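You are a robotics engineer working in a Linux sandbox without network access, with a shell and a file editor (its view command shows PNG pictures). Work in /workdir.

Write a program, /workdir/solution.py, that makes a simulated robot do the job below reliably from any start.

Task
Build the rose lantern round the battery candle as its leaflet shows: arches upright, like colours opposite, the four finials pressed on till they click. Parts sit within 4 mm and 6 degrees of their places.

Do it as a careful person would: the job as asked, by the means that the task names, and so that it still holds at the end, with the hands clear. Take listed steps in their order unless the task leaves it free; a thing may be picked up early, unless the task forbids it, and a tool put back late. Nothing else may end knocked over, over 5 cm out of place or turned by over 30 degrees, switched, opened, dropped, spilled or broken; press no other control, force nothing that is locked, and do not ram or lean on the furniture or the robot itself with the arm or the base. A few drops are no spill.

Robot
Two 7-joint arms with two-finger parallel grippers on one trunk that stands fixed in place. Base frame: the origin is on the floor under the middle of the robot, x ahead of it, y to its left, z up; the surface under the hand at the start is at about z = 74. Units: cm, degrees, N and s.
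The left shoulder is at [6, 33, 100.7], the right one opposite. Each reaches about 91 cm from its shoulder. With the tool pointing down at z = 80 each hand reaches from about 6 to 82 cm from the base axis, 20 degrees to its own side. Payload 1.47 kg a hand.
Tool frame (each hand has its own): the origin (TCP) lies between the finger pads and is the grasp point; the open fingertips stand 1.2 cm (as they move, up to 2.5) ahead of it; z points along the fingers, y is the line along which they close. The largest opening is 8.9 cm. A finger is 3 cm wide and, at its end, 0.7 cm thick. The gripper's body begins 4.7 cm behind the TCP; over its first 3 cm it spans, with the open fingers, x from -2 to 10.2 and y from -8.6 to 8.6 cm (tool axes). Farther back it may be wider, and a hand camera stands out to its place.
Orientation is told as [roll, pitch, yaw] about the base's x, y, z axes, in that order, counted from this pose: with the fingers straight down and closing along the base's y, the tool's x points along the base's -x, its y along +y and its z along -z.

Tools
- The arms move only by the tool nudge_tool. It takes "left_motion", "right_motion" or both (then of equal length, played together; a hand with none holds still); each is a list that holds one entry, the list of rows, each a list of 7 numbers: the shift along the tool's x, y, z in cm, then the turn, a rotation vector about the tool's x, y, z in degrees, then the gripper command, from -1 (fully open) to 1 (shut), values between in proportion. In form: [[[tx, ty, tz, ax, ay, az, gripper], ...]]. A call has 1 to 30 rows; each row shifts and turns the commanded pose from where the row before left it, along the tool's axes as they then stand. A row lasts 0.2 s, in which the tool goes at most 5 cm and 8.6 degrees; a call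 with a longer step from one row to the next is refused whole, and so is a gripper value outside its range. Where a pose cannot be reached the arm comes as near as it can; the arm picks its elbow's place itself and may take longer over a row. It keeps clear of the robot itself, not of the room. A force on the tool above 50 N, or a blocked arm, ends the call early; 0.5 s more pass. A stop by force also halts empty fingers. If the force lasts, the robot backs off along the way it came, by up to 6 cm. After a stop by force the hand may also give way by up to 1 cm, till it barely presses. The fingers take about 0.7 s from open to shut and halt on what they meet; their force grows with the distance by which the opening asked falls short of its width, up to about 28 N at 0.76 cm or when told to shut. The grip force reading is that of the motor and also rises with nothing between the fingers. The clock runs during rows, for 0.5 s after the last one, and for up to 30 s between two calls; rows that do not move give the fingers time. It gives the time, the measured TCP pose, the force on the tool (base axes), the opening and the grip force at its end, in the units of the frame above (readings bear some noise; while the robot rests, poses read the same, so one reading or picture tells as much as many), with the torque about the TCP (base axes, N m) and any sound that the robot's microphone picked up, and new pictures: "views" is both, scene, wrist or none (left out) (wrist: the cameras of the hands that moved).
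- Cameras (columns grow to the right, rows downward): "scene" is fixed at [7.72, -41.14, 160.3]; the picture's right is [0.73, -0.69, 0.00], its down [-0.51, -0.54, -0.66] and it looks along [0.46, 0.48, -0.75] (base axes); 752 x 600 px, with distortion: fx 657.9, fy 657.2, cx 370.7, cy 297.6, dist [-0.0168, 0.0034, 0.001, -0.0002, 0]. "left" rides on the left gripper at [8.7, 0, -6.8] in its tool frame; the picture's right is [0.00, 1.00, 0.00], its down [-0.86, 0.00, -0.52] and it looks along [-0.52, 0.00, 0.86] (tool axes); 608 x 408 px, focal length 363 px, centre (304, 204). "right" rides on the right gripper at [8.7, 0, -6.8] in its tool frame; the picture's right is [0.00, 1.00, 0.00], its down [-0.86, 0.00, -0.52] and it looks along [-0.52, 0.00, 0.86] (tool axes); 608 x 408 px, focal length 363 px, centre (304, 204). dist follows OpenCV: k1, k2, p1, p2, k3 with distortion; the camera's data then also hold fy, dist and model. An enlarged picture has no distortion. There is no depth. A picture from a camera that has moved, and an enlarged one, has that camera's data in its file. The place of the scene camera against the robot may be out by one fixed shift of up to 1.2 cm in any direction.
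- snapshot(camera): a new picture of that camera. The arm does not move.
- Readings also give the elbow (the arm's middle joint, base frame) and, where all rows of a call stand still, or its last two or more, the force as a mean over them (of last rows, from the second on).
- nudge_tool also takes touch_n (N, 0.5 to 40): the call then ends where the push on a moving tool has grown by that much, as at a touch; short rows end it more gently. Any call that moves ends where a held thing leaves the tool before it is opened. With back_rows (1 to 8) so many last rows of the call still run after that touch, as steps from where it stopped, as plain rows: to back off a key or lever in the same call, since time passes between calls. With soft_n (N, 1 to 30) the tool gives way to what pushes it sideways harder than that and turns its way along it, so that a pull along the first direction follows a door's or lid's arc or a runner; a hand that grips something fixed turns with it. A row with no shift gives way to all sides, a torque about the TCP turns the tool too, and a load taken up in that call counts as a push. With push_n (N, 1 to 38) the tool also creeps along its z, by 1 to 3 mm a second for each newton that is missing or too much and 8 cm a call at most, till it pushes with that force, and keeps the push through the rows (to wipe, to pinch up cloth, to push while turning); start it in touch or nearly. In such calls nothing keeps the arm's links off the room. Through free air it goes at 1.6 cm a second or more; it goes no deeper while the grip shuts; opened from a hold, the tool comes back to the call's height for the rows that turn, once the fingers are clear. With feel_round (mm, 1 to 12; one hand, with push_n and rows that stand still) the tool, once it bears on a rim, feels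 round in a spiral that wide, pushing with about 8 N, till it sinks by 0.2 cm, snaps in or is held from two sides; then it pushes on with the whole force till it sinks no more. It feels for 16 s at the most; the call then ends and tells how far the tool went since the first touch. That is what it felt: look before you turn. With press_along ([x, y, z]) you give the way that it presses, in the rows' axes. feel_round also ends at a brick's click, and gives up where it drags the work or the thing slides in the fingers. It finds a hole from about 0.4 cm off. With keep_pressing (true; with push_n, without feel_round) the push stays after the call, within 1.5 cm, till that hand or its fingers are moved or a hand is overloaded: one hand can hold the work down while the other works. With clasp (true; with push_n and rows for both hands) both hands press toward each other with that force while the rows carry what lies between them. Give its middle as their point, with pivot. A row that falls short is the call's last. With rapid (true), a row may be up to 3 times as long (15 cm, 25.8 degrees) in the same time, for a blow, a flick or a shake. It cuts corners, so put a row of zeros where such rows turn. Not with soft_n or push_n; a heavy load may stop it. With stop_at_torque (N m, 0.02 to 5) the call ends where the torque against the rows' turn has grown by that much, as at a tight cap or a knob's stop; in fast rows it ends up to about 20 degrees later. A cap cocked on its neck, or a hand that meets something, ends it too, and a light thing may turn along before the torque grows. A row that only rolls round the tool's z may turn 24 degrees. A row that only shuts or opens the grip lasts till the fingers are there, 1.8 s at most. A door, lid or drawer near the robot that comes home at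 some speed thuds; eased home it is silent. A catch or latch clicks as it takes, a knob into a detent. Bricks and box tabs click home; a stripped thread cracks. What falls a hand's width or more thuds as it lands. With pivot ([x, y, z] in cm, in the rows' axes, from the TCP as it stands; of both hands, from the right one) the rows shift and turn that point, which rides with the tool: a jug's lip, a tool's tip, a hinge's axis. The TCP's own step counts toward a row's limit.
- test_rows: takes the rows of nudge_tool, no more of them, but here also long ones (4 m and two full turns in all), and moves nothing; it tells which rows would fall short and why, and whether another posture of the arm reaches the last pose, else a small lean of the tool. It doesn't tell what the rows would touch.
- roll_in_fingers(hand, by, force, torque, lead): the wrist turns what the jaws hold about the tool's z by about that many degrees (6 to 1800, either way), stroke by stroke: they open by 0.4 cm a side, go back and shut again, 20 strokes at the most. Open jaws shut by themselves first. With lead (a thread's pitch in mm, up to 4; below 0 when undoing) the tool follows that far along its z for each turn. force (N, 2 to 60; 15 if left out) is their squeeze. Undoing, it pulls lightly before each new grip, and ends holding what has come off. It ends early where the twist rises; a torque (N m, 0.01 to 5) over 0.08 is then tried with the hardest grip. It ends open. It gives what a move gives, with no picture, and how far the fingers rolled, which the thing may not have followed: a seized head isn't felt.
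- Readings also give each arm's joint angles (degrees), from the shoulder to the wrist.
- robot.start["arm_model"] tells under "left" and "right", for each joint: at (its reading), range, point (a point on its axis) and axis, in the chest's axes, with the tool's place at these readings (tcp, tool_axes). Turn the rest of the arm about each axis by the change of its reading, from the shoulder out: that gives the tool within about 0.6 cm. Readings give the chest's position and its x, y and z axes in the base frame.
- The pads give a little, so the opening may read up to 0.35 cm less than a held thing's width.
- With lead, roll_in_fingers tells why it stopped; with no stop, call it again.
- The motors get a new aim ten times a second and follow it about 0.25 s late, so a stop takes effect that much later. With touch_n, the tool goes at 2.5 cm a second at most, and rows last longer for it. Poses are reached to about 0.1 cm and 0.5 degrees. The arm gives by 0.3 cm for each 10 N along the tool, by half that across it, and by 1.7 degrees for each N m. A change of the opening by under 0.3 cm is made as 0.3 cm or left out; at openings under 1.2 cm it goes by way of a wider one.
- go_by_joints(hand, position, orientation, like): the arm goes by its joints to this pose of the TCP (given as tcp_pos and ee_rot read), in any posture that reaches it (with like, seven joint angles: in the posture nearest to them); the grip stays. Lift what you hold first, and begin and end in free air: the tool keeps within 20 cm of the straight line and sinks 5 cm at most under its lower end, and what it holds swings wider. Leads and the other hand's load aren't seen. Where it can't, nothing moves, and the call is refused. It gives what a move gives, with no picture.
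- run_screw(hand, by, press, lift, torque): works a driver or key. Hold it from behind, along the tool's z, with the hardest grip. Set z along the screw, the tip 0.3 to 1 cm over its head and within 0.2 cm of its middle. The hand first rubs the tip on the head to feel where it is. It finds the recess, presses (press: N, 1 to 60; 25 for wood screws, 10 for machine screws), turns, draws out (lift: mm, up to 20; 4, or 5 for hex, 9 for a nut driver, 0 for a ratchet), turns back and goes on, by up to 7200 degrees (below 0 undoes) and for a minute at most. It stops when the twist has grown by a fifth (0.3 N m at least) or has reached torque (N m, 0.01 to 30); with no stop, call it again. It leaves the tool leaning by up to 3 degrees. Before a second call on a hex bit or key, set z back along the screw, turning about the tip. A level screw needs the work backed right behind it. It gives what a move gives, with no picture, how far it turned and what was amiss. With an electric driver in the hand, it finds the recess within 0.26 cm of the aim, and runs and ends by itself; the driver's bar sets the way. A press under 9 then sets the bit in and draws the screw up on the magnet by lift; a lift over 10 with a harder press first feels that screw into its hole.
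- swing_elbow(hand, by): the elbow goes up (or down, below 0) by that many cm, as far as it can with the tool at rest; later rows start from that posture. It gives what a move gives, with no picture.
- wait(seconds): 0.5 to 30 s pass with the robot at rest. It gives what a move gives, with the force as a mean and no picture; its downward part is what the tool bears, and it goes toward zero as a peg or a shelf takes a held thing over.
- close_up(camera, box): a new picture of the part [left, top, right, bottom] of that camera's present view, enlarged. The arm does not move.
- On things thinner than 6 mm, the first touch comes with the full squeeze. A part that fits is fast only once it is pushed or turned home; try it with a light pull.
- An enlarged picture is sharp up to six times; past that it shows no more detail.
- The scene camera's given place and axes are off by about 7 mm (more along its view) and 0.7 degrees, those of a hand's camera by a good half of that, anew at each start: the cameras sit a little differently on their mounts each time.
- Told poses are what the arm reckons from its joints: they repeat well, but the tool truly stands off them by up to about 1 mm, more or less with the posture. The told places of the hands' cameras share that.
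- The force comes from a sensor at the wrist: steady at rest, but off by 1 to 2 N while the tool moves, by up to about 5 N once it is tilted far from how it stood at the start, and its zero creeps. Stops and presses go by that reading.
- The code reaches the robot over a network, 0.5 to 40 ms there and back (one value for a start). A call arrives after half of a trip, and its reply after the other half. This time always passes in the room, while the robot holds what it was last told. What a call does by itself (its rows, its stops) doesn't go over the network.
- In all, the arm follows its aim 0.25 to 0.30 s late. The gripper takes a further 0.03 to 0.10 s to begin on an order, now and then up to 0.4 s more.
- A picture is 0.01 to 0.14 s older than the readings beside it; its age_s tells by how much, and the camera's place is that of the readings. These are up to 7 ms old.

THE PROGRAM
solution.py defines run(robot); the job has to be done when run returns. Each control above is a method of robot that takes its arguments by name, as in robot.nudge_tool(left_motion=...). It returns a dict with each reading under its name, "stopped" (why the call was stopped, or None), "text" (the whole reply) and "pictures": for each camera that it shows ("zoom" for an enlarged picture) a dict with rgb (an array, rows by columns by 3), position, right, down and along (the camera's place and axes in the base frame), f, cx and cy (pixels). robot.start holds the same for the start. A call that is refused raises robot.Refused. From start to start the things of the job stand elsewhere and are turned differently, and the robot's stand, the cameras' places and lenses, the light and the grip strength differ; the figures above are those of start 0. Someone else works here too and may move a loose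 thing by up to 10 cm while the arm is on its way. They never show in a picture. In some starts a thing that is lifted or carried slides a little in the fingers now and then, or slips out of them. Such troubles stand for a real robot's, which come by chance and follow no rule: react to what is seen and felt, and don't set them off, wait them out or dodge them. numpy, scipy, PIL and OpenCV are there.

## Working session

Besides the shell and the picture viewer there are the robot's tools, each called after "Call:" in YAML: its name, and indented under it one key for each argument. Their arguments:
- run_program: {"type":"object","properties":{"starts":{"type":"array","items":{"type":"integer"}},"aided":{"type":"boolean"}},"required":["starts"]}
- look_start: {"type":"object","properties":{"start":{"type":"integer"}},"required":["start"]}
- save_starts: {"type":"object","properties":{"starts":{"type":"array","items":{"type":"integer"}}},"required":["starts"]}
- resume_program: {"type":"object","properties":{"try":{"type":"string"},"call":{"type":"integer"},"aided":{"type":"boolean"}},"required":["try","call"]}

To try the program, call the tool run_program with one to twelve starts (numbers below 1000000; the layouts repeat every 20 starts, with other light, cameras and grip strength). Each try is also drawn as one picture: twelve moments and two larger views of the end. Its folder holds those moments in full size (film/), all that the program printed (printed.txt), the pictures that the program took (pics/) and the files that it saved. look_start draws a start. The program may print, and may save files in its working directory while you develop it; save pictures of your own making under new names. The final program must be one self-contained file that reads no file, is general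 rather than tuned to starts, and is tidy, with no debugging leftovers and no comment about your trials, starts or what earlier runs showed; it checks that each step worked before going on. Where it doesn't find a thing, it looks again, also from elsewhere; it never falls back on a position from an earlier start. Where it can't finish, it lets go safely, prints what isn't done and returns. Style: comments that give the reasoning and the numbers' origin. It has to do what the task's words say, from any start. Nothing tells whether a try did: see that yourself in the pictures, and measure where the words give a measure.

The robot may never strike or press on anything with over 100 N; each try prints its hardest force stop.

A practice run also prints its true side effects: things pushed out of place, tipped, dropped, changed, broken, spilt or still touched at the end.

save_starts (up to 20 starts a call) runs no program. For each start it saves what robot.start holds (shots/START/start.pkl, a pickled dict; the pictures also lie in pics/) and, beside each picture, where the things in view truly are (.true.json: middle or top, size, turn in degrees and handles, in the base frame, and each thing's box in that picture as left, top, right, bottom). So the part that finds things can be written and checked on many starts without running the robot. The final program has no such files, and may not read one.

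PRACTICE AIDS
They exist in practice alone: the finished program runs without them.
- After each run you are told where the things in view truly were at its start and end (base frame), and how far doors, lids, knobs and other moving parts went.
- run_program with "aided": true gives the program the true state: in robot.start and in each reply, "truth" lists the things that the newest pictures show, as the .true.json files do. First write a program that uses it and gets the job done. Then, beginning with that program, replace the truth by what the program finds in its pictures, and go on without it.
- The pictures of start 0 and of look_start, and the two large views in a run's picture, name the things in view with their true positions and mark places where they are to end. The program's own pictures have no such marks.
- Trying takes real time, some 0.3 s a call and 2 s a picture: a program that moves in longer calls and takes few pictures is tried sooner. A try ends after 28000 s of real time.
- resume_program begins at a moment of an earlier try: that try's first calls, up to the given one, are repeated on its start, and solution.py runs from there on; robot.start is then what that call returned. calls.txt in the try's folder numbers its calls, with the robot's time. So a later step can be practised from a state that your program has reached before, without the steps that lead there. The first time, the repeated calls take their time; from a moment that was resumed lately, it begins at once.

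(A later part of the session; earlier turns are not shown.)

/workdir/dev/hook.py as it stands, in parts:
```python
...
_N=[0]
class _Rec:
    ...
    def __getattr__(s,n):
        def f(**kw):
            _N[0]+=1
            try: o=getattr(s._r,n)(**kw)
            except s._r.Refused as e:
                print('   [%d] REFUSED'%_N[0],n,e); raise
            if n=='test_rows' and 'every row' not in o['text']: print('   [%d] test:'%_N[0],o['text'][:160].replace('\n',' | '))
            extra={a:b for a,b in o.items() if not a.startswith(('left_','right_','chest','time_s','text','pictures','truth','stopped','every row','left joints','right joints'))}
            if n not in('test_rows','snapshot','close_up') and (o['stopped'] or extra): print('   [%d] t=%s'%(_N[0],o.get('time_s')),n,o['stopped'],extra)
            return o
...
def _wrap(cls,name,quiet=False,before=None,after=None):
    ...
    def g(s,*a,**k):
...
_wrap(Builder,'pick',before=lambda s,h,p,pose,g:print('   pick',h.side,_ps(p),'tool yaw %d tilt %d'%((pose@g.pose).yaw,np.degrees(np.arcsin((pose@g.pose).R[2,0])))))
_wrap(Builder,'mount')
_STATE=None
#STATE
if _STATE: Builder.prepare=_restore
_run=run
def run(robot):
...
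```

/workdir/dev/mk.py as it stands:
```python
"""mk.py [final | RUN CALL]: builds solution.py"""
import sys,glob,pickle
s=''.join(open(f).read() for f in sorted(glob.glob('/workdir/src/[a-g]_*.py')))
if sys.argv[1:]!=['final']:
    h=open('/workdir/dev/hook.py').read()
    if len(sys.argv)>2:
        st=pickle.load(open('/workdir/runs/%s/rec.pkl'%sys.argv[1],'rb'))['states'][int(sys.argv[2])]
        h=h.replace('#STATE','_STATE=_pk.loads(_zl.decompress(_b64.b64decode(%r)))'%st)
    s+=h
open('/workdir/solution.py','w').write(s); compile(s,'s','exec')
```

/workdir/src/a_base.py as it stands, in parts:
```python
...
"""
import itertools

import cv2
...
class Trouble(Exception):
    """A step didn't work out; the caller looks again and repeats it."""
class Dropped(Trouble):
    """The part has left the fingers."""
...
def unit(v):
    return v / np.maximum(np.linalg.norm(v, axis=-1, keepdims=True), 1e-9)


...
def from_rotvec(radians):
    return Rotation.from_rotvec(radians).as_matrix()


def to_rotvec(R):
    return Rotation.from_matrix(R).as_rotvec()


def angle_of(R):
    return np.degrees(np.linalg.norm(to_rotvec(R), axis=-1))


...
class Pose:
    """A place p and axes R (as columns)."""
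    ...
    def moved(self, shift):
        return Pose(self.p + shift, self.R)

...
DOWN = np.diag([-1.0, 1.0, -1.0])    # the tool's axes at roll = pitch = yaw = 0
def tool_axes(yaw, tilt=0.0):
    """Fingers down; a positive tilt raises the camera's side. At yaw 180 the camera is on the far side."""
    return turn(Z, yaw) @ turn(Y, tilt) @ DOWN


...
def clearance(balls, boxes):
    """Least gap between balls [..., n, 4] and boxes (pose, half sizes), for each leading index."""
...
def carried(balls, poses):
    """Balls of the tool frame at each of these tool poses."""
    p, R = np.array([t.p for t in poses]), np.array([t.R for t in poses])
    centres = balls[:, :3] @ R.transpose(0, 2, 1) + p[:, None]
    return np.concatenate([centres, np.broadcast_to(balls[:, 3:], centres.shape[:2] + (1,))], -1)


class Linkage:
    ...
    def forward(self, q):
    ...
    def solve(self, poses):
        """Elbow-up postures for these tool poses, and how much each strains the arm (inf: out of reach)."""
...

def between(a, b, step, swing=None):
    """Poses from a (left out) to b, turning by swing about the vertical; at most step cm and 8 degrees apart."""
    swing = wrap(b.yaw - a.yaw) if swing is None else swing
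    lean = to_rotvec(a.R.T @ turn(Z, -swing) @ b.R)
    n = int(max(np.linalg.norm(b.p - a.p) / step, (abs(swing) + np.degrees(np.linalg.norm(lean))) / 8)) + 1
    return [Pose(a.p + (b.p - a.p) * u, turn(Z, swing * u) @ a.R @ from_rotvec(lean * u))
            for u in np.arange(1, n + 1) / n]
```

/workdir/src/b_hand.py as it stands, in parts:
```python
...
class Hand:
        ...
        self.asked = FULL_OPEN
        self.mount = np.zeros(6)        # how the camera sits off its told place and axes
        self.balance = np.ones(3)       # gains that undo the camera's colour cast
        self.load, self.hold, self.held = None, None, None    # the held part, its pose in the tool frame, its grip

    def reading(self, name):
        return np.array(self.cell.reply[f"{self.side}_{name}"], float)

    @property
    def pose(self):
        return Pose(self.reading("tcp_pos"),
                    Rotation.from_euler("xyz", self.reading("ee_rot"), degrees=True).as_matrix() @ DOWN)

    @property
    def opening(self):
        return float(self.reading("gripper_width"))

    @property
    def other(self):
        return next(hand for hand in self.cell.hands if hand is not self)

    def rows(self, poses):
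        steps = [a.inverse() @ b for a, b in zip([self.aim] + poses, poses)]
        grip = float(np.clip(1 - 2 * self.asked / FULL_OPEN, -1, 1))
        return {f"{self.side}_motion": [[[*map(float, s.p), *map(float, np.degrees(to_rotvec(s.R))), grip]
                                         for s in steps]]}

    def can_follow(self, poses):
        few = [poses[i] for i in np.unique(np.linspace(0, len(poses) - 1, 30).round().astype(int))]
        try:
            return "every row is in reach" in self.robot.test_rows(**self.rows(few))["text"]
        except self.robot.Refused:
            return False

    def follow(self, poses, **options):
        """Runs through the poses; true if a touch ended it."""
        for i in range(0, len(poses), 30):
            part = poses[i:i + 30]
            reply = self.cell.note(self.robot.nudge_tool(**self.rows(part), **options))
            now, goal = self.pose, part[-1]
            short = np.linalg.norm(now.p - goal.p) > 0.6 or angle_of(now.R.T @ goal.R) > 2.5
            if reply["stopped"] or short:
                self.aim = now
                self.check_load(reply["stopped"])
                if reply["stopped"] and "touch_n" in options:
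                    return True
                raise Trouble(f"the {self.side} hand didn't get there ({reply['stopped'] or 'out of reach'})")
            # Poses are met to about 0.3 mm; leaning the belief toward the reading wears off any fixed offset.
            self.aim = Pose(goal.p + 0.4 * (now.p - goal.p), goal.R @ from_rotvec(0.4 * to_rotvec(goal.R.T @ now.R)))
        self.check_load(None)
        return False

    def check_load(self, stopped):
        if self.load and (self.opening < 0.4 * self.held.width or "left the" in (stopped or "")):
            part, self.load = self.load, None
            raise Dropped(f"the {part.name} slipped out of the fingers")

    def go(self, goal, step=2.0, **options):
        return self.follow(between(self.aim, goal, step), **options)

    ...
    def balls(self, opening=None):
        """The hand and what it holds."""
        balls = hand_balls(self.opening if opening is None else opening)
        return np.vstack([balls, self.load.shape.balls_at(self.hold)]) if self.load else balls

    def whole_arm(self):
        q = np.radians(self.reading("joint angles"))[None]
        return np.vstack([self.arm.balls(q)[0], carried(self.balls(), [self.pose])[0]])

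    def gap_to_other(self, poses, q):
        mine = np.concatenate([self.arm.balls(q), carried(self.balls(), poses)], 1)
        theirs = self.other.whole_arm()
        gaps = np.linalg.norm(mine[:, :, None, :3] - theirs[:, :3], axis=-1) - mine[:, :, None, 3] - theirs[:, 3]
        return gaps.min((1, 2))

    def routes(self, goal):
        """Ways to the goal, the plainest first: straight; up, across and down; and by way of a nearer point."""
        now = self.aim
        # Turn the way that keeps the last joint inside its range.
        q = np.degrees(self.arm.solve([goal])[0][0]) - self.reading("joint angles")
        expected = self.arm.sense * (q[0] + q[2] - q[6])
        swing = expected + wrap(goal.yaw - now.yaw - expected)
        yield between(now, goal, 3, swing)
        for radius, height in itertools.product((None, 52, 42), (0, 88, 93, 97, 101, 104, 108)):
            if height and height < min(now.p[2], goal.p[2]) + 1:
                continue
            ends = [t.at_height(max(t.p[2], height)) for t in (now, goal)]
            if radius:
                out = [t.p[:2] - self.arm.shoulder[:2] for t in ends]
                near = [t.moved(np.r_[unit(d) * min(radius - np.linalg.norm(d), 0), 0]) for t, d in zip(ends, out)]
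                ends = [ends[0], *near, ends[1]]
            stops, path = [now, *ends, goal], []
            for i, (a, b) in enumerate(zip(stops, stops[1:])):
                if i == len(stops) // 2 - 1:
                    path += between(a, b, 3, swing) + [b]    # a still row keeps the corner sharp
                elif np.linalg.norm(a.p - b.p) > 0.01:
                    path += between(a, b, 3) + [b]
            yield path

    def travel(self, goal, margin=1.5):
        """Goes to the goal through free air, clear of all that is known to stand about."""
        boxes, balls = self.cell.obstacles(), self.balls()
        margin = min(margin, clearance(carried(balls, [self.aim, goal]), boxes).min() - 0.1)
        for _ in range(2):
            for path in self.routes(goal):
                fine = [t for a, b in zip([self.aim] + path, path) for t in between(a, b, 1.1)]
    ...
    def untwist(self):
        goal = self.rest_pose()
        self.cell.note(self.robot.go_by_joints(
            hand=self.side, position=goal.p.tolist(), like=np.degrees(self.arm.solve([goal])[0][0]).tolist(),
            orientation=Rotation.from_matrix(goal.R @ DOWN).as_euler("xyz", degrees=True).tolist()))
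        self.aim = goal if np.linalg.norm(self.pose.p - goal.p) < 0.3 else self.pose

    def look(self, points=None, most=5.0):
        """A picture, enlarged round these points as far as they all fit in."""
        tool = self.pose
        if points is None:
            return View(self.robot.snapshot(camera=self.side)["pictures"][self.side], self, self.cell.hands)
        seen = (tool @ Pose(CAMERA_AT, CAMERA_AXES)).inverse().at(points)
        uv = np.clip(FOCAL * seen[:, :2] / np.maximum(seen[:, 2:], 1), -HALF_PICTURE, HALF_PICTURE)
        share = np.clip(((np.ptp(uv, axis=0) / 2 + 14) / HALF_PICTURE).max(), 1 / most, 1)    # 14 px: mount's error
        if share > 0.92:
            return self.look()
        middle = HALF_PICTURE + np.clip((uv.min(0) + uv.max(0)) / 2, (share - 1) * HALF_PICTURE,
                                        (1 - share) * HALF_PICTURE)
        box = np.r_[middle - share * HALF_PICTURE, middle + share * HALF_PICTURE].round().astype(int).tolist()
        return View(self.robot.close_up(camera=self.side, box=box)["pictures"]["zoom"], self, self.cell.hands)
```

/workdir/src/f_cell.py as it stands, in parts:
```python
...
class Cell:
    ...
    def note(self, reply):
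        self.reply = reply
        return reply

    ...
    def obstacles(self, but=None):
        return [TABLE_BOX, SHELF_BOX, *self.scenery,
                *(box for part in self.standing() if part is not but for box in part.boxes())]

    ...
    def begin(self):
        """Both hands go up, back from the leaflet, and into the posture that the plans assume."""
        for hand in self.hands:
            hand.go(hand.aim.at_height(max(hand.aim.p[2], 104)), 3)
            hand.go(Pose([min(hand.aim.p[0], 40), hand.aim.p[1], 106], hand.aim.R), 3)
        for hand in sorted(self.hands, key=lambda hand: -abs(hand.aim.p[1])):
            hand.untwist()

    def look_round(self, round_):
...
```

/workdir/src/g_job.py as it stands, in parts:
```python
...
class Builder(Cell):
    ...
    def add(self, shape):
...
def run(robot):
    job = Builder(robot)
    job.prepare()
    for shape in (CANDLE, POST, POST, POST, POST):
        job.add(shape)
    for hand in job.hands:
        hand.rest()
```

Call:
run_program:
  starts: [4]

```text
start 4: the program ran to its end; ended at 49 s after 66 calls; force stops 0; side effects: none; picture: runs/010_start4/film.png
truly, at the start (base frame, cm): lantern plinth middle [66.9, 2.3, 75.2], turned -157.0 degrees; grooved post middle [55.0, 17.0, 81.3], turned -90.0 degrees; red window panel middle [55.2, 27.0, 79.5], turned -90.0 degrees; grooved post middle [60.0, 17.0, 81.3], turned -90.0 degrees; green window panel middle [60.2, 27.0, 79.5], turned -90.0 degrees; grooved post middle [65.0, 17.0, 81.3], turned -90.0 degrees; red window panel middle [65.2, 27.0, 79.5], turned -90.0 degrees; grooved post middle [70.0, 17.0, 81.3], turned -90.0 degrees; green window panel middle [70.2, 27.0, 79.5], turned -90.0 degrees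; lantern crown middle [67.0, -16.8, 75.6], turned -90.0 degrees; battery candle middle [67.0, -27.5, 76.3], turned -90.0 degrees; finial middle [39.7, -8.8, 74.8], turned 85.0 degrees; finial middle [57.6, -22.7, 75.2], turned -13.0 degrees; finial middle [52.3, -25.2, 75.2], turned 0.0 degrees; finial middle [56.4, -13.5, 75.2], turned -54.0 degrees; lantern parts tray middle [63.0, -20.3, 74.6], turned -90.0 degrees
truly, at the end (base frame, cm): lantern plinth middle [66.9, 2.3, 75.2], turned -157.0 degrees; grooved post middle [55.0, 17.0, 81.3], turned -90.0 degrees; red window panel middle [55.2, 27.0, 79.5], turned -90.0 degrees; grooved post middle [60.0, 17.0, 81.3], turned -90.0 degrees; green window panel middle [60.2, 27.0, 79.5], turned -90.0 degrees; grooved post middle [65.0, 17.0, 81.3], turned -90.0 degrees; red window panel middle [65.2, 27.0, 79.5], turned -90.0 degrees; grooved post middle [70.0, 17.0, 81.3], turned -90.0 degrees; green window panel middle [70.2, 27.0, 79.5], turned -90.0 degrees; lantern crown middle [67.0, -16.8, 75.6], turned -90.0 degrees; battery candle middle [67.0, -27.5, 76.3], turned -90.0 degrees; finial middle [39.7, -8.8, 74.8], turned 85.0 degrees; finial middle [57.6, -22.7, 75.2], turned -13.0 degrees; finial middle [52.3, -25.2, 75.2], turned 0.0 degrees; finial middle [56.4, -13.5, 75.2], turned -54.0 degrees; panel rack middle [62.5, 23.0, 75.0], turned -90.0 degrees
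he arm is stretched; short by 0.8 cm and 3.0 degrees; another posture of the arm reaches the l
   [57] test: right hand would fall short: row 8, 9, 10, 11, 12, 13, 14 (row 8: the arm is stretched; short by 1.4 cm and 5.0 degrees; another posture of the arm reaches the 
   [58] test: right hand would fall short: row 16, 17, 18, 19, 20 (row 16: the arm is stretched; short by 0.6 cm and 0.0 degrees; another posture of the arm reaches the last 
   [59] test: right hand would fall short: row 18, 19, 20, 21, 22 (row 18: the arm is stretched; short by 0.6 cm and 0.0 degrees; another posture of the arm reaches the last 
   [60] test: right hand would fall short: row 20, 21, 22, 23, 24 (row 20: joint 6 at its end (1 is at the shoulder); short by 1.7 cm and 0.0 degrees; another posture of the 
   [61] test: right hand would fall short: row 20, 21, 22, 23, 24, 25, 26, 27, 28, 29, 30 (row 20: joint 6 at its end (1 is at the shoulder); short by 3.0 cm and 0.0 degrees;
   [62] test: right hand would fall short: row 23, 24, 25, 26, 27 (row 23: joint 6 at its end (1 is at the shoulder); short by 1.1 cm and 0.0 degrees; another posture of the 
   [63] test: right hand would fall short: row 23, 24, 25, 26, 27, 28, 29, 30 (row 23: joint 6 at its end (1 is at the shoulder); short by 1.2 cm and 0.0 degrees; another pos
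   [64] test: right hand would fall short: row 23, 24, 25, 26, 27, 28, 29, 30 (row 23: the arm is stretched; short by 2.4 cm and 0.0 degrees; another posture of the arm reach
   [65] test: right hand would fall short: row 21, 22, 23, 24, 25, 26, 27, 28, 29, 30 (row 21: joint 6 at its end (1 is at the shoulder); short by 0.8 cm and 0.0 degrees; ano
   [66] t=49.1 swing_elbow None {'right hand out of reach, approached as far as the arm can': 'row 1'}
   [66] trouble in calibrate: the right hand has no free way
Traceback (most recent call last):
  File "solution.py", line 1448, in run
    try: _run(_Rec(robot))
         ~~~~^^^^^^^^^^^^^
  File "solution.py", line 1366, in run
    job.prepare()
    ~~~~~~~~~~~^^
  File "solution.py", line 1359, in prepare
    self.calibrate(hand)
    ~~~~~~~~~~~~~~^^^^^^
  File "solution.py", line 1414, in g
    try: r=f(s,*a,**k)
           ~^^^^^^^^^^
  File "solution.py", line 1063, in calibrate
    hand.travel(tools[cost.argmin()])
    ~~~~~~~~~~~^^^^^^^^^^^^^^^^^^^^^^
  File "solution.py", line 355, in travel
    raise Trouble(f"the {self.side} hand has no free way")
<run_path>.Trouble: the right hand has no free way

cpu 6 s
```

```bash
cd /workdir && cut -c1-210 runs/010_start4/printed.txt | head -12; sed -n 26,50p runs/010_start4/calls.txt | tr '\n' ';'; python - <<'E'
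import pickle,numpy as np
s=pickle.load(open('shots/4/start.pkl','rb')); print(s['arm_model']['right']['range'], s['arm_model']['left']['range'])
E
```

```text
   [26] found plinth(66.8,2.4,76.4|23) post(60.0,17.0,74.5|0) post(70.1,17.1,74.5|0) post(54.9,17.0,74.5|0) post(65.0,17.1,74.4|0) red panel(54.9,27.1,74.7|89) red panel(64.9,27.1,74.7|-269) green panel(60.1,27
   [39] test: right hand would fall short: row 4, 5, 6, 7, 8, 9 (row 4: the arm is stretched; short by 1.4 cm and 5.0 degrees; another posture of the arm reaches the last pos
   [40] test: right hand would fall short: row 4, 5, 6, 7, 8, 9 (row 4: the arm is stretched; short by 1.4 cm and 5.0 degrees; another posture of the arm reaches the last pos
   [41] test: right hand would fall short: row 5, 6, 7, 8, 9, 10, 11 (row 5: the arm is stretched; short by 0.4 cm and 1.0 degrees; another posture of the arm reaches the las
   [42] test: right hand would fall short: row 7, 8, 9, 10, 11, 12, 13 (row 7: the arm is stretched; short by 0.8 cm and 3.0 degrees; another posture of the arm reaches the l
   [43] test: right hand would fall short: row 8, 9, 10, 11, 12, 13, 14 (row 8: the arm is stretched; short by 1.4 cm and 5.0 degrees; another posture of the arm reaches the 
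   [44] test: right hand would fall short: row 17, 18, 19, 20 (row 17: joint 6 at its end (1 is at the shoulder); short by 3.1 cm and 1.0 degrees; another posture of the arm 
   [45] test: right hand would fall short: row 18, 19, 20, 21, 22 (row 18: the arm is stretched; short by 0.6 cm and 0.0 degrees; another posture of the arm reaches the last 
   [46] test: right hand would fall short: row 20, 21, 22, 23, 24 (row 20: joint 6 at its end (1 is at the shoulder); short by 1.7 cm and 0.0 degrees; another posture of the 
   [47] test: right hand would fall short: row 20, 21, 22, 23, 24, 25, 26, 27, 28, 29, 30 (row 20: joint 6 at its end (1 is at the shoulder); short by 3.0 cm and 0.0 degrees;
   [48] test: right hand would fall short: row 23, 24, 25, 26, 27 (row 23: joint 6 at its end (1 is at the shoulder); short by 1.0 cm and 0.0 degrees; another posture of the 
   [49] test: right hand would fall short: row 23, 24, 25, 26, 27, 28, 29, 30 (row 23: joint 6 at its end (1 is at the shoulder); short by 1.0 cm and 0.0 degrees; another pos
26 28.6 s snapshot;27 32.7 s test_rows;28 35.7 s nudge_tool;29 35.7 s close_up;30 35.8 s test_rows;31 39.1 s nudge_tool;32 39.2 s close_up;33 39.3 s test_rows;34 41.0 s nudge_tool;35 41.1 s close_up;36 41.2 s test_rows;37 45.1 s nudge_tool;38 45.2 s close_up;39 45.2 s test_rows;40 45.3 s test_rows;41 45.4 s test_rows;42 45.4 s test_rows;43 45.5 s test_rows;44 45.6 s test_rows;45 45.6 s test_rows;46 45.7 s test_rows;47 45.8 s test_rows;48 45.9 s test_rows;49 46.0 s test_rows;50 46.1 s test_rows;[[-175.0, 175.0], [-116.0, 118.0], [-175.0, 175.0], [-3.0, 181.0], [-175.0, 175.0], [-95.0, 178.0], [-175.0, 175.0]] [[-175.0, 175.0], [-116.0, 118.0], [-175.0, 175.0], [-3.0, 181.0], [-175.0, 175.0], [-95.0, 178.0], [-175.0, 175.0]]
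```

```bash
cd /workdir && python - <<'E'
s=open('dev/hook.py').read()
s=s.replace("_wrap(Builder,'mount')","""_wrap(Builder,'mount')
def _post(h,r,g,*a):
    q=np.degrees(h.arm.solve([g])[0][0]); d=h.reading('joint angles')
    if np.abs(q-d).max()>25: print('   [%d] posture'%_N[0],h.side,g.p.round(),d.round(),'plan',q.round())
_wrap(Hand,'travel',after=_post)""")
s=s.replace("o['text'][:160]","o['text'][:400].split('(',1)[-1][:90]")
open('dev/hook.py','w').write(s)
E
python dev/mk.py
```

```text
(no output)
```

Call:
run_program:
  starts: [4]

```text
start 4: the program ran to its end; ended at 50 s after 66 calls; force stops 0; side effects: none; picture: runs/011_start4/film.png
truly, at the start (base frame, cm): lantern plinth middle [66.9, 2.3, 75.2], turned -157.0 degrees; grooved post middle [55.0, 17.0, 81.3], turned -90.0 degrees; red window panel middle [55.2, 27.0, 79.5], turned -90.0 degrees; grooved post middle [60.0, 17.0, 81.3], turned -90.0 degrees; green window panel middle [60.2, 27.0, 79.5], turned -90.0 degrees; grooved post middle [65.0, 17.0, 81.3], turned -90.0 degrees; red window panel middle [65.2, 27.0, 79.5], turned -90.0 degrees; grooved post middle [70.0, 17.0, 81.3], turned -90.0 degrees; green window panel middle [70.2, 27.0, 79.5], turned -90.0 degrees; lantern crown middle [67.0, -16.8, 75.6], turned -90.0 degrees; battery candle middle [67.0, -27.5, 76.3], turned -90.0 degrees; finial middle [39.7, -8.8, 74.8], turned 85.0 degrees; finial middle [57.6, -22.7, 75.2], turned -13.0 degrees; finial middle [52.3, -25.2, 75.2], turned 0.0 degrees; finial middle [56.4, -13.5, 75.2], turned -54.0 degrees; lantern parts tray middle [63.0, -20.3, 74.6], turned -90.0 degrees
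truly, at the end (base frame, cm): lantern plinth middle [66.9, 2.3, 75.2], turned -157.0 degrees; grooved post middle [55.0, 17.0, 81.3], turned -90.0 degrees; red window panel middle [55.2, 27.0, 79.5], turned -90.0 degrees; grooved post middle [60.0, 17.0, 81.3], turned -90.0 degrees; green window panel middle [60.2, 27.0, 79.5], turned -90.0 degrees; grooved post middle [65.0, 17.0, 81.3], turned -90.0 degrees; red window panel middle [65.2, 27.0, 79.5], turned -90.0 degrees; grooved post middle [70.0, 17.0, 81.3], turned -90.0 degrees; green window panel middle [70.2, 27.0, 79.5], turned -90.0 degrees; lantern crown middle [67.0, -16.8, 75.6], turned -90.0 degrees; battery candle middle [67.0, -27.5, 76.3], turned -90.0 degrees; finial middle [39.7, -8.8, 74.8], turned 85.0 degrees; finial middle [57.6, -22.7, 75.2], turned -13.0 degrees; finial middle [52.3, -25.2, 75.2], turned 0.0 degrees; finial middle [56.4, -13.5, 75.2], turned -54.0 degrees; panel rack middle [62.5, 23.0, 75.0], turned -90.0 degrees
degrees; anothe
   [51] test: row 21: joint 6 at its end (1 is at the shoulder); short by 0.9 cm and 0.0 degrees; anothe
   [52] t=47.7 swing_elbow None {'right hand out of reach, approached as far as the arm can': 'row 1'}
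   [53] test: row 3: the arm is stretched; short by 0.3 cm and 1.0 degrees; another posture of the arm r
   [54] test: row 3: the arm is stretched; short by 0.3 cm and 1.0 degrees; another posture of the arm r
   [55] test: row 5: the arm is stretched; short by 0.4 cm and 1.0 degrees; another posture of the arm r
   [56] test: row 7: the arm is stretched; short by 1.0 cm and 4.0 degrees; another posture of the arm r
   [57] test: row 8: the arm is stretched; short by 1.5 cm and 6.0 degrees; another posture of the arm r
   [58] test: row 16: the arm is stretched; short by 0.6 cm and 0.0 degrees; another posture of the arm 
   [59] test: row 18: the arm is stretched; short by 0.6 cm and 0.0 degrees; another posture of the arm 
   [60] test: row 20: joint 6 at its end (1 is at the shoulder); short by 1.7 cm and 0.0 degrees; anothe
   [61] test: row 20: joint 6 at its end (1 is at the shoulder); short by 3.0 cm and 0.0 degrees; anothe
   [62] test: row 23: the arm is stretched; short by 1.3 cm and 0.0 degrees; another posture of the arm 
   [63] test: row 23: the arm is stretched; short by 1.3 cm and 0.0 degrees; another posture of the arm 
   [64] test: row 23: joint 6 at its end (1 is at the shoulder); short by 2.4 cm and 0.0 degrees; anothe
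   [65] test: row 21: joint 6 at its end (1 is at the shoulder); short by 0.9 cm and 0.0 degrees; anothe
   [66] t=49.6 swing_elbow None {'right hand out of reach, approached as far as the arm can': 'row 1'}
   [66] trouble in travel: the right hand has no free way
Traceback (most recent call last):
  File "solution.py", line 1452, in run
    try: _run(_Rec(robot))
         ~~~~^^^^^^^^^^^^^
  File "solution.py", line 1366, in run
    job.prepare()
    ~~~~~~~~~~~^^
  File "solution.py", line 1359, in prepare
    self.calibrate(hand)
    ~~~~~~~~~~~~~~^^^^^^
  File "solution.py", line 1414, in g
    try: r=f(s,*a,**k)
           ~^^^^^^^^^^
  File "solution.py", line 1063, in calibrate
    hand.travel(tools[cost.argmin()])
    ~~~~~~~~~~~^^^^^^^^^^^^^^^^^^^^^^
  File "solution.py", line 1414, in g
    try: r=f(s,*a,**k)
           ~^^^^^^^^^^
  File "solution.py", line 355, in travel
    raise Trouble(f"the {self.side} hand has no free way")
<run_path>.Trouble: the right hand has no free way

cpu 6 s
```

```bash
cd /workdir && grep posture runs/011_start4/printed.txt | grep -v test
```

```text
   [8] posture left [ 51.   3. 104.] [  1. -11.  33. 128.   1.  28.   9.] plan [ 33.  -9.   1. 128. -11.  29.  18.]
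   [19] posture right [ 51.  -3. 104.] [  0. -11.  33. 128.   0.  29.  10.] plan [ 33.  -9.   1. 128. -11.  29.  17.]
   [28] posture right [57. -3. 89.] [  6.  15.  21. 128. -33.   4.  27.] plan [ 30.  13.  -0. 130.  -0.   2.   0.]
   [31] posture right [68. -2. 88.] [ -1.  59.  49.  57. -30.  73. -68.] plan [ 21.  50.   4.  58.   9.  70. -85.]
   [34] posture right [ 69. -12.  88.] [-32.  67.  66.  74. -13.  63. -84.] plan [  -4.   47.   14.   72.   38.   70. -110.]
   [37] posture right [51.  7. 86.] [ 49.  57.  24.  78.  95. -73. -53.] plan [ 68.  29. -14. 111. -71.  48. 126.]
```

```bash
cd /workdir && python - <<'E'
s=open('src/b_hand.py').read()
a=s.index("    def can_follow"); b=s.index("    def follow")
s=s[:a]+s[b:]
a=s.index("    def whole_arm"); b=s.index("    def look(")
s=s[:a]+'''    def whole_arm(self):
        return np.vstack([self.arm.balls(self.joints[None])[0], carried(self.balls(), [self.pose])[0]])

    def gap_to_other(self, poses, q):
        mine = np.concatenate([self.arm.balls(q), carried(self.balls()[::2], poses)], 1)
        theirs = self.other.whole_arm()[::2]
        gaps = np.linalg.norm(mine[:, :, None, :3] - theirs[:, :3], axis=-1) - mine[:, :, None, 3] - theirs[:, 3]
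        return gaps.min((1, 2))

    def is_free(self, a, b, boxes, margin):
        """Whether the arm can turn its joints evenly from one (pose, posture) to the other."""
        u = np.linspace(0, 1, int(np.abs(b[1] - a[1]) @ [70, 70, 50, 50, 30, 30, 10] / 1.2) + 3)[:, None]
        q = a[1] + u * (b[1] - a[1])
        p, R = self.arm.forward(q)[:2]
        p = p + (1 - u) * (a[0].p - p[0]) + u * (b[0].p - p[-1])    # the model is out by some mm
        way = unit(b[0].p - a[0].p)
        aside = np.linalg.norm(np.cross(p - p[0], way), axis=1) if way.any() else np.linalg.norm(p - p[0], axis=1)
        if aside.max() > 14 or p[:, 2].min() < min(p[0, 2], p[-1, 2]) - 3.5:    # the robot refuses 20 and 5
            return False
        poses = [Pose(*pose) for pose in zip(p, R)]
        return clearance(carried(self.balls(), poses), boxes).min() > margin \\
            and clearance(self.arm.balls(q[::3]), boxes).min() > 1 and self.gap_to_other(poses[::3], q[::3]).min() > 2

    def route(self, goal, margin):
        """The plainest free chain of (pose, posture) to the goal: straight there, or by way of higher, nearer poses."""
        boxes, now = self.cell.obstacles(), self.aim
        margin = min(margin, clearance(carried(self.balls(), [now, goal]), boxes).min() - 0.15)

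        def ways_out(pose):
            inward = unit(np.r_[(self.arm.shoulder - pose.p)[:2], 0])
            return [pose.moved(up * Z + near * inward) for up, near in
                    ((4, 0), (8, 0), (13, 0), (19, 0), (26, 0), (5, 8), (12, 8), (20, 10), (14, 18), (24, 18))
                    if pose.p[2] + up < 114]

        middle = [Pose([x, 18 * self.sign, 107], tool_axes(180, 10)) for x in (40, 50)]
        poses = [now, goal, *ways_out(goal), *ways_out(now), *middle]
        q, strain = self.arm.solve(poses)
        q[0], strain[0] = self.joints, 0
        stops = list(zip(poses, q))
        # Dijkstra's search; a leg is only checked when its turn comes.
        queue, done = [(0.0, [0])], set()
        while queue and np.isfinite(strain[1]):
            cost, chain = heapq.heappop(queue)
            i = chain[-1]
            if i in done or (i and not self.is_free(stops[chain[-2]], stops[i], boxes, margin)):
                continue
            if i == 1:
                return [stops[k] for k in chain[1:]]
            done.add(i)
            for k in set(np.flatnonzero(np.isfinite(strain))) - done:
                heapq.heappush(queue, (cost + 0.5 + np.linalg.norm(q[k] - q[i]), chain + [k]))
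        raise Trouble(f"the {self.side} hand has no free way")

    def travel(self, goal, margin=2.0):
        """Goes through free air by its joints, so that the arm ends in the posture that was planned."""
        for pose, q in self.route(goal, margin):
            try:
                reply = self.cell.note(self.robot.go_by_joints(
                    hand=self.side, position=pose.p.tolist(), like=np.degrees(q).tolist(),
                    orientation=Rotation.from_matrix(pose.R @ DOWN).as_euler("xyz", degrees=True).tolist()))
            except self.robot.Refused as refusal:
                raise Trouble(f"the {self.side} arm refuses its way: {refusal}") from refusal
            self.arrive(reply, pose)

    def rest(self):
        """Out of the other arm's way, on its own side."""
        goal = Pose([33, 42 * self.sign, 104], tool_axes(180 + 20 * self.sign))
        if np.linalg.norm(self.aim.p - goal.p) > 1:
            self.travel(goal)

'''+s[b:]
a=s.index("    def follow"); b=s.index("    def go(")
s=s[:a]+'''    def follow(self, poses, **options):
        """Runs through the poses; true if a touch ended it."""
        for i in range(0, len(poses), 30):
            part = poses[i:i + 30]
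            reply = self.cell.note(self.robot.nudge_tool(**self.rows(part), **options))
            if self.arrive(reply, part[-1], "touch_n" in options):
                return True
        return False

    def arrive(self, reply, goal, may_touch=False):
        """Takes stock after a move: is the part still there, and did the hand get where it should?"""
        now, stopped = self.pose, reply["stopped"]
        short = np.linalg.norm(now.p - goal.p) > 0.7 or angle_of(now.R.T @ goal.R) > 2.5
        # Poses are met to about 0.3 mm; leaning the belief toward the reading wears off any fixed offset.
        self.aim = now if stopped or short else \\
            Pose(goal.p + 0.4 * (now.p - goal.p), goal.R @ from_rotvec(0.4 * to_rotvec(goal.R.T @ now.R)))
        if self.load and (self.opening < 0.4 * self.held.width or "left the" in (stopped or "")):
            part, self.load = self.load, None
            raise Dropped(f"the {part.name} slipped out of the fingers")
        if (stopped and not may_touch) or (short and not stopped):
            raise Trouble(f"the {self.side} hand didn't get there ({stopped or 'out of reach'})")
        return bool(stopped)

'''+s[b:]
s=s.replace('''    @property
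    def other(self):''','''    @property
    def joints(self):
        return np.radians(self.reading("joint angles"))

    @property
    def other(self):''')
open('src/b_hand.py','w').write(s)
s=open('src/a_base.py').read()
s=s.replace("import itertools\n","import heapq\nimport itertools\n")
a=s.index("def between")
s=s[:a]+'''def between(a, b, step):
    """Poses on the straight way from a (left out) to b, at most step cm and 6 degrees apart."""
    swing = to_rotvec(a.R.T @ b.R)
    n = int(max(np.linalg.norm(b.p - a.p) / step, np.degrees(np.linalg.norm(swing)) / 6)) + 1
    return [Pose(a.p + (b.p - a.p) * u, a.R @ from_rotvec(swing * u)) for u in np.arange(1, n + 1) / n]
'''
open('src/a_base.py','w').write(s)
s=open('src/f_cell.py').read()
s=s.replace("            hand.untwist()\n","            hand.rest()\n")
open('src/f_cell.py','w').write(s)
E
python dev/mk.py
```

```text
(no output)
```

Call:
run_program:
  starts: [4]

```text
start 4: the program ran to its end; ended at 91 s after 57 calls; force stops 0; side effects: lamp candle is still touched; picture: runs/012_start4/film.png
truly, at the start (base frame, cm): lantern plinth middle [66.9, 2.3, 75.2], turned -157.0 degrees; grooved post middle [55.0, 17.0, 81.3], turned -90.0 degrees; red window panel middle [55.2, 27.0, 79.5], turned -90.0 degrees; grooved post middle [60.0, 17.0, 81.3], turned -90.0 degrees; green window panel middle [60.2, 27.0, 79.5], turned -90.0 degrees; grooved post middle [65.0, 17.0, 81.3], turned -90.0 degrees; red window panel middle [65.2, 27.0, 79.5], turned -90.0 degrees; grooved post middle [70.0, 17.0, 81.3], turned -90.0 degrees; green window panel middle [70.2, 27.0, 79.5], turned -90.0 degrees; lantern crown middle [67.0, -16.8, 75.6], turned -90.0 degrees; battery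 candle middle [67.0, -27.5, 76.3], turned -90.0 degrees; finial middle [39.7, -8.8, 74.8], turned 85.0 degrees; finial middle [57.6, -22.7, 75.2], turned -13.0 degrees; finial middle [52.3, -25.2, 75.2], turned 0.0 degrees; finial middle [56.4, -13.5, 75.2], turned -54.0 degrees; lantern parts tray middle [63.0, -20.3, 74.6], turned -90.0 degrees
truly, at the end (base frame, cm): lantern plinth middle [66.9, 2.3, 75.2], turned -157.0 degrees; grooved post middle [55.0, 17.0, 81.3], turned -90.0 degrees; red window panel middle [55.2, 27.0, 79.5], turned -90.0 degrees; grooved post middle [60.0, 17.0, 81.3], turned -90.0 degrees; green window panel middle [60.2, 27.0, 79.5], turned -90.0 degrees; grooved post middle [65.0, 17.0, 81.3], turned -90.0 degrees; red window panel middle [65.2, 27.0, 79.5], turned -90.0 degrees; grooved post middle [70.0, 17.0, 81.3], turned -90.0 degrees; green window panel middle [70.2, 27.0, 79.5], turned -90.0 degrees; lantern crown middle [67.0, -16.8, 75.6], turned -90.0 degrees; battery candle middle [66.6, 2.4, 79.3], turned -156.0 degrees; finial middle [39.7, -8.8, 74.8], turned 85.0 degrees; finial middle [56.4, -13.5, 75.2], turned -54.0 degrees; panel rack middle [62.5, 23.0, 75.0], turned -90.0 degrees; lantern parts tray middle [63.0, -20.3, 74.6], turned -90.0 degrees; lantern leaflet middle [90.7, 8.2, 87.3], turned -88.0 degrees
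   [19] found plinth(66.8,2.3,76.4|22) post(60.0,16.9,74.5|0) post(70.1,17.1,74.4|0) post(54.9,17.0,74.5|0) post(65.0,17.1,74.4|0) red panel(65.0,27.1,75.1|89) red panel(54.9,27.1,74.7|89) green panel(60.1,27.1,74.9|89) green panel(70.0,27.1,74.8|89) crown(67.0,-16.1,75.5|0) candle(67.3,-26.8,74.4|0) finial(39.5,-8.5,74.0|0) finial(57.8,-22.2,74.4|0) finial(52.2,-25.0,74.4|0) finial(56.4,-12.9,74.4|0)
   [32] fit plinth 98 [-0.01  0.   -0.07] [0.  0.  0.2]
   mount right [0.54 0.28 0.5 ] [ 0.2   0.29 -0.13] [67.02  2.2  76.21]
   [48] fit plinth 99 [-0.   -0.01  0.01] [ 0.1 -0.   0.2]
   mount left [ 0.09 -0.07  0.31] [-0.07  0.01 -0.26] [66.74  2.27 76.23]
   [48] found plinth(66.7,2.3,76.2|23) post(65.1,16.9,74.4|0) post(60.0,16.8,74.3|0) post(55.0,16.9,74.3|0) post(70.1,17.0,74.3|0) red panel(65.0,27.1,74.9|-269) red panel(55.0,27.0,74.6|-269) green panel(70.1,27.1,74.7|89) green panel(60.0,27.1,74.6|-269) crown(67.0,-16.8,75.1|0) candle(67.1,-27.5,74.2|0) finial(57.7,-22.8,74.4|0) finial(56.4,-13.5,74.4|0) finial(52.2,-24.9,74.4|0) finial(39.8,-9.5,74.0|0)
== [48] t=70.8 add candle
   pick right candle(67.1,-27.5,74.2|0) tool yaw -89 tilt 0
   [52] fit candle 68 [ 0.04 -0.07 -0.01] [-0. -0.  0.]
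   [57] fit plinth 95 [ 0.18 -0.13 -0.03] [-0.   0.  -0.1] | candle 27 [-0.1  -0.03 -0.02] [-0.4 -0.5  0. ]
   [57] trouble in mount: the candle can't be made out in the fingers
Traceback (most recent call last):
  File "solution.py", line 1445, in run
    try: _run(_Rec(robot))
         ~~~~^^^^^^^^^^^^^
  File "solution.py", line 1361, in run
    job.add(shape)
    ~~~~~~~^^^^^^^
  File "solution.py", line 1407, in g
    try: r=f(s,*a,**k)
           ~^^^^^^^^^^
  File "solution.py", line 1344, in add
    self.mount(hand)
    ~~~~~~~~~~^^^^^^
  File "solution.py", line 1407, in g
    try: r=f(s,*a,**k)
           ~^^^^^^^^^^
  File "solution.py", line 1319, in mount
    goal = self.line_up(hand, seat)
  File "solution.py", line 1281, in line_up
    raise Trouble(f"the {part.name} can't be made out in the fingers")
<run_path>.Trouble: the candle can't be made out in the fingers

cpu 15 s
```

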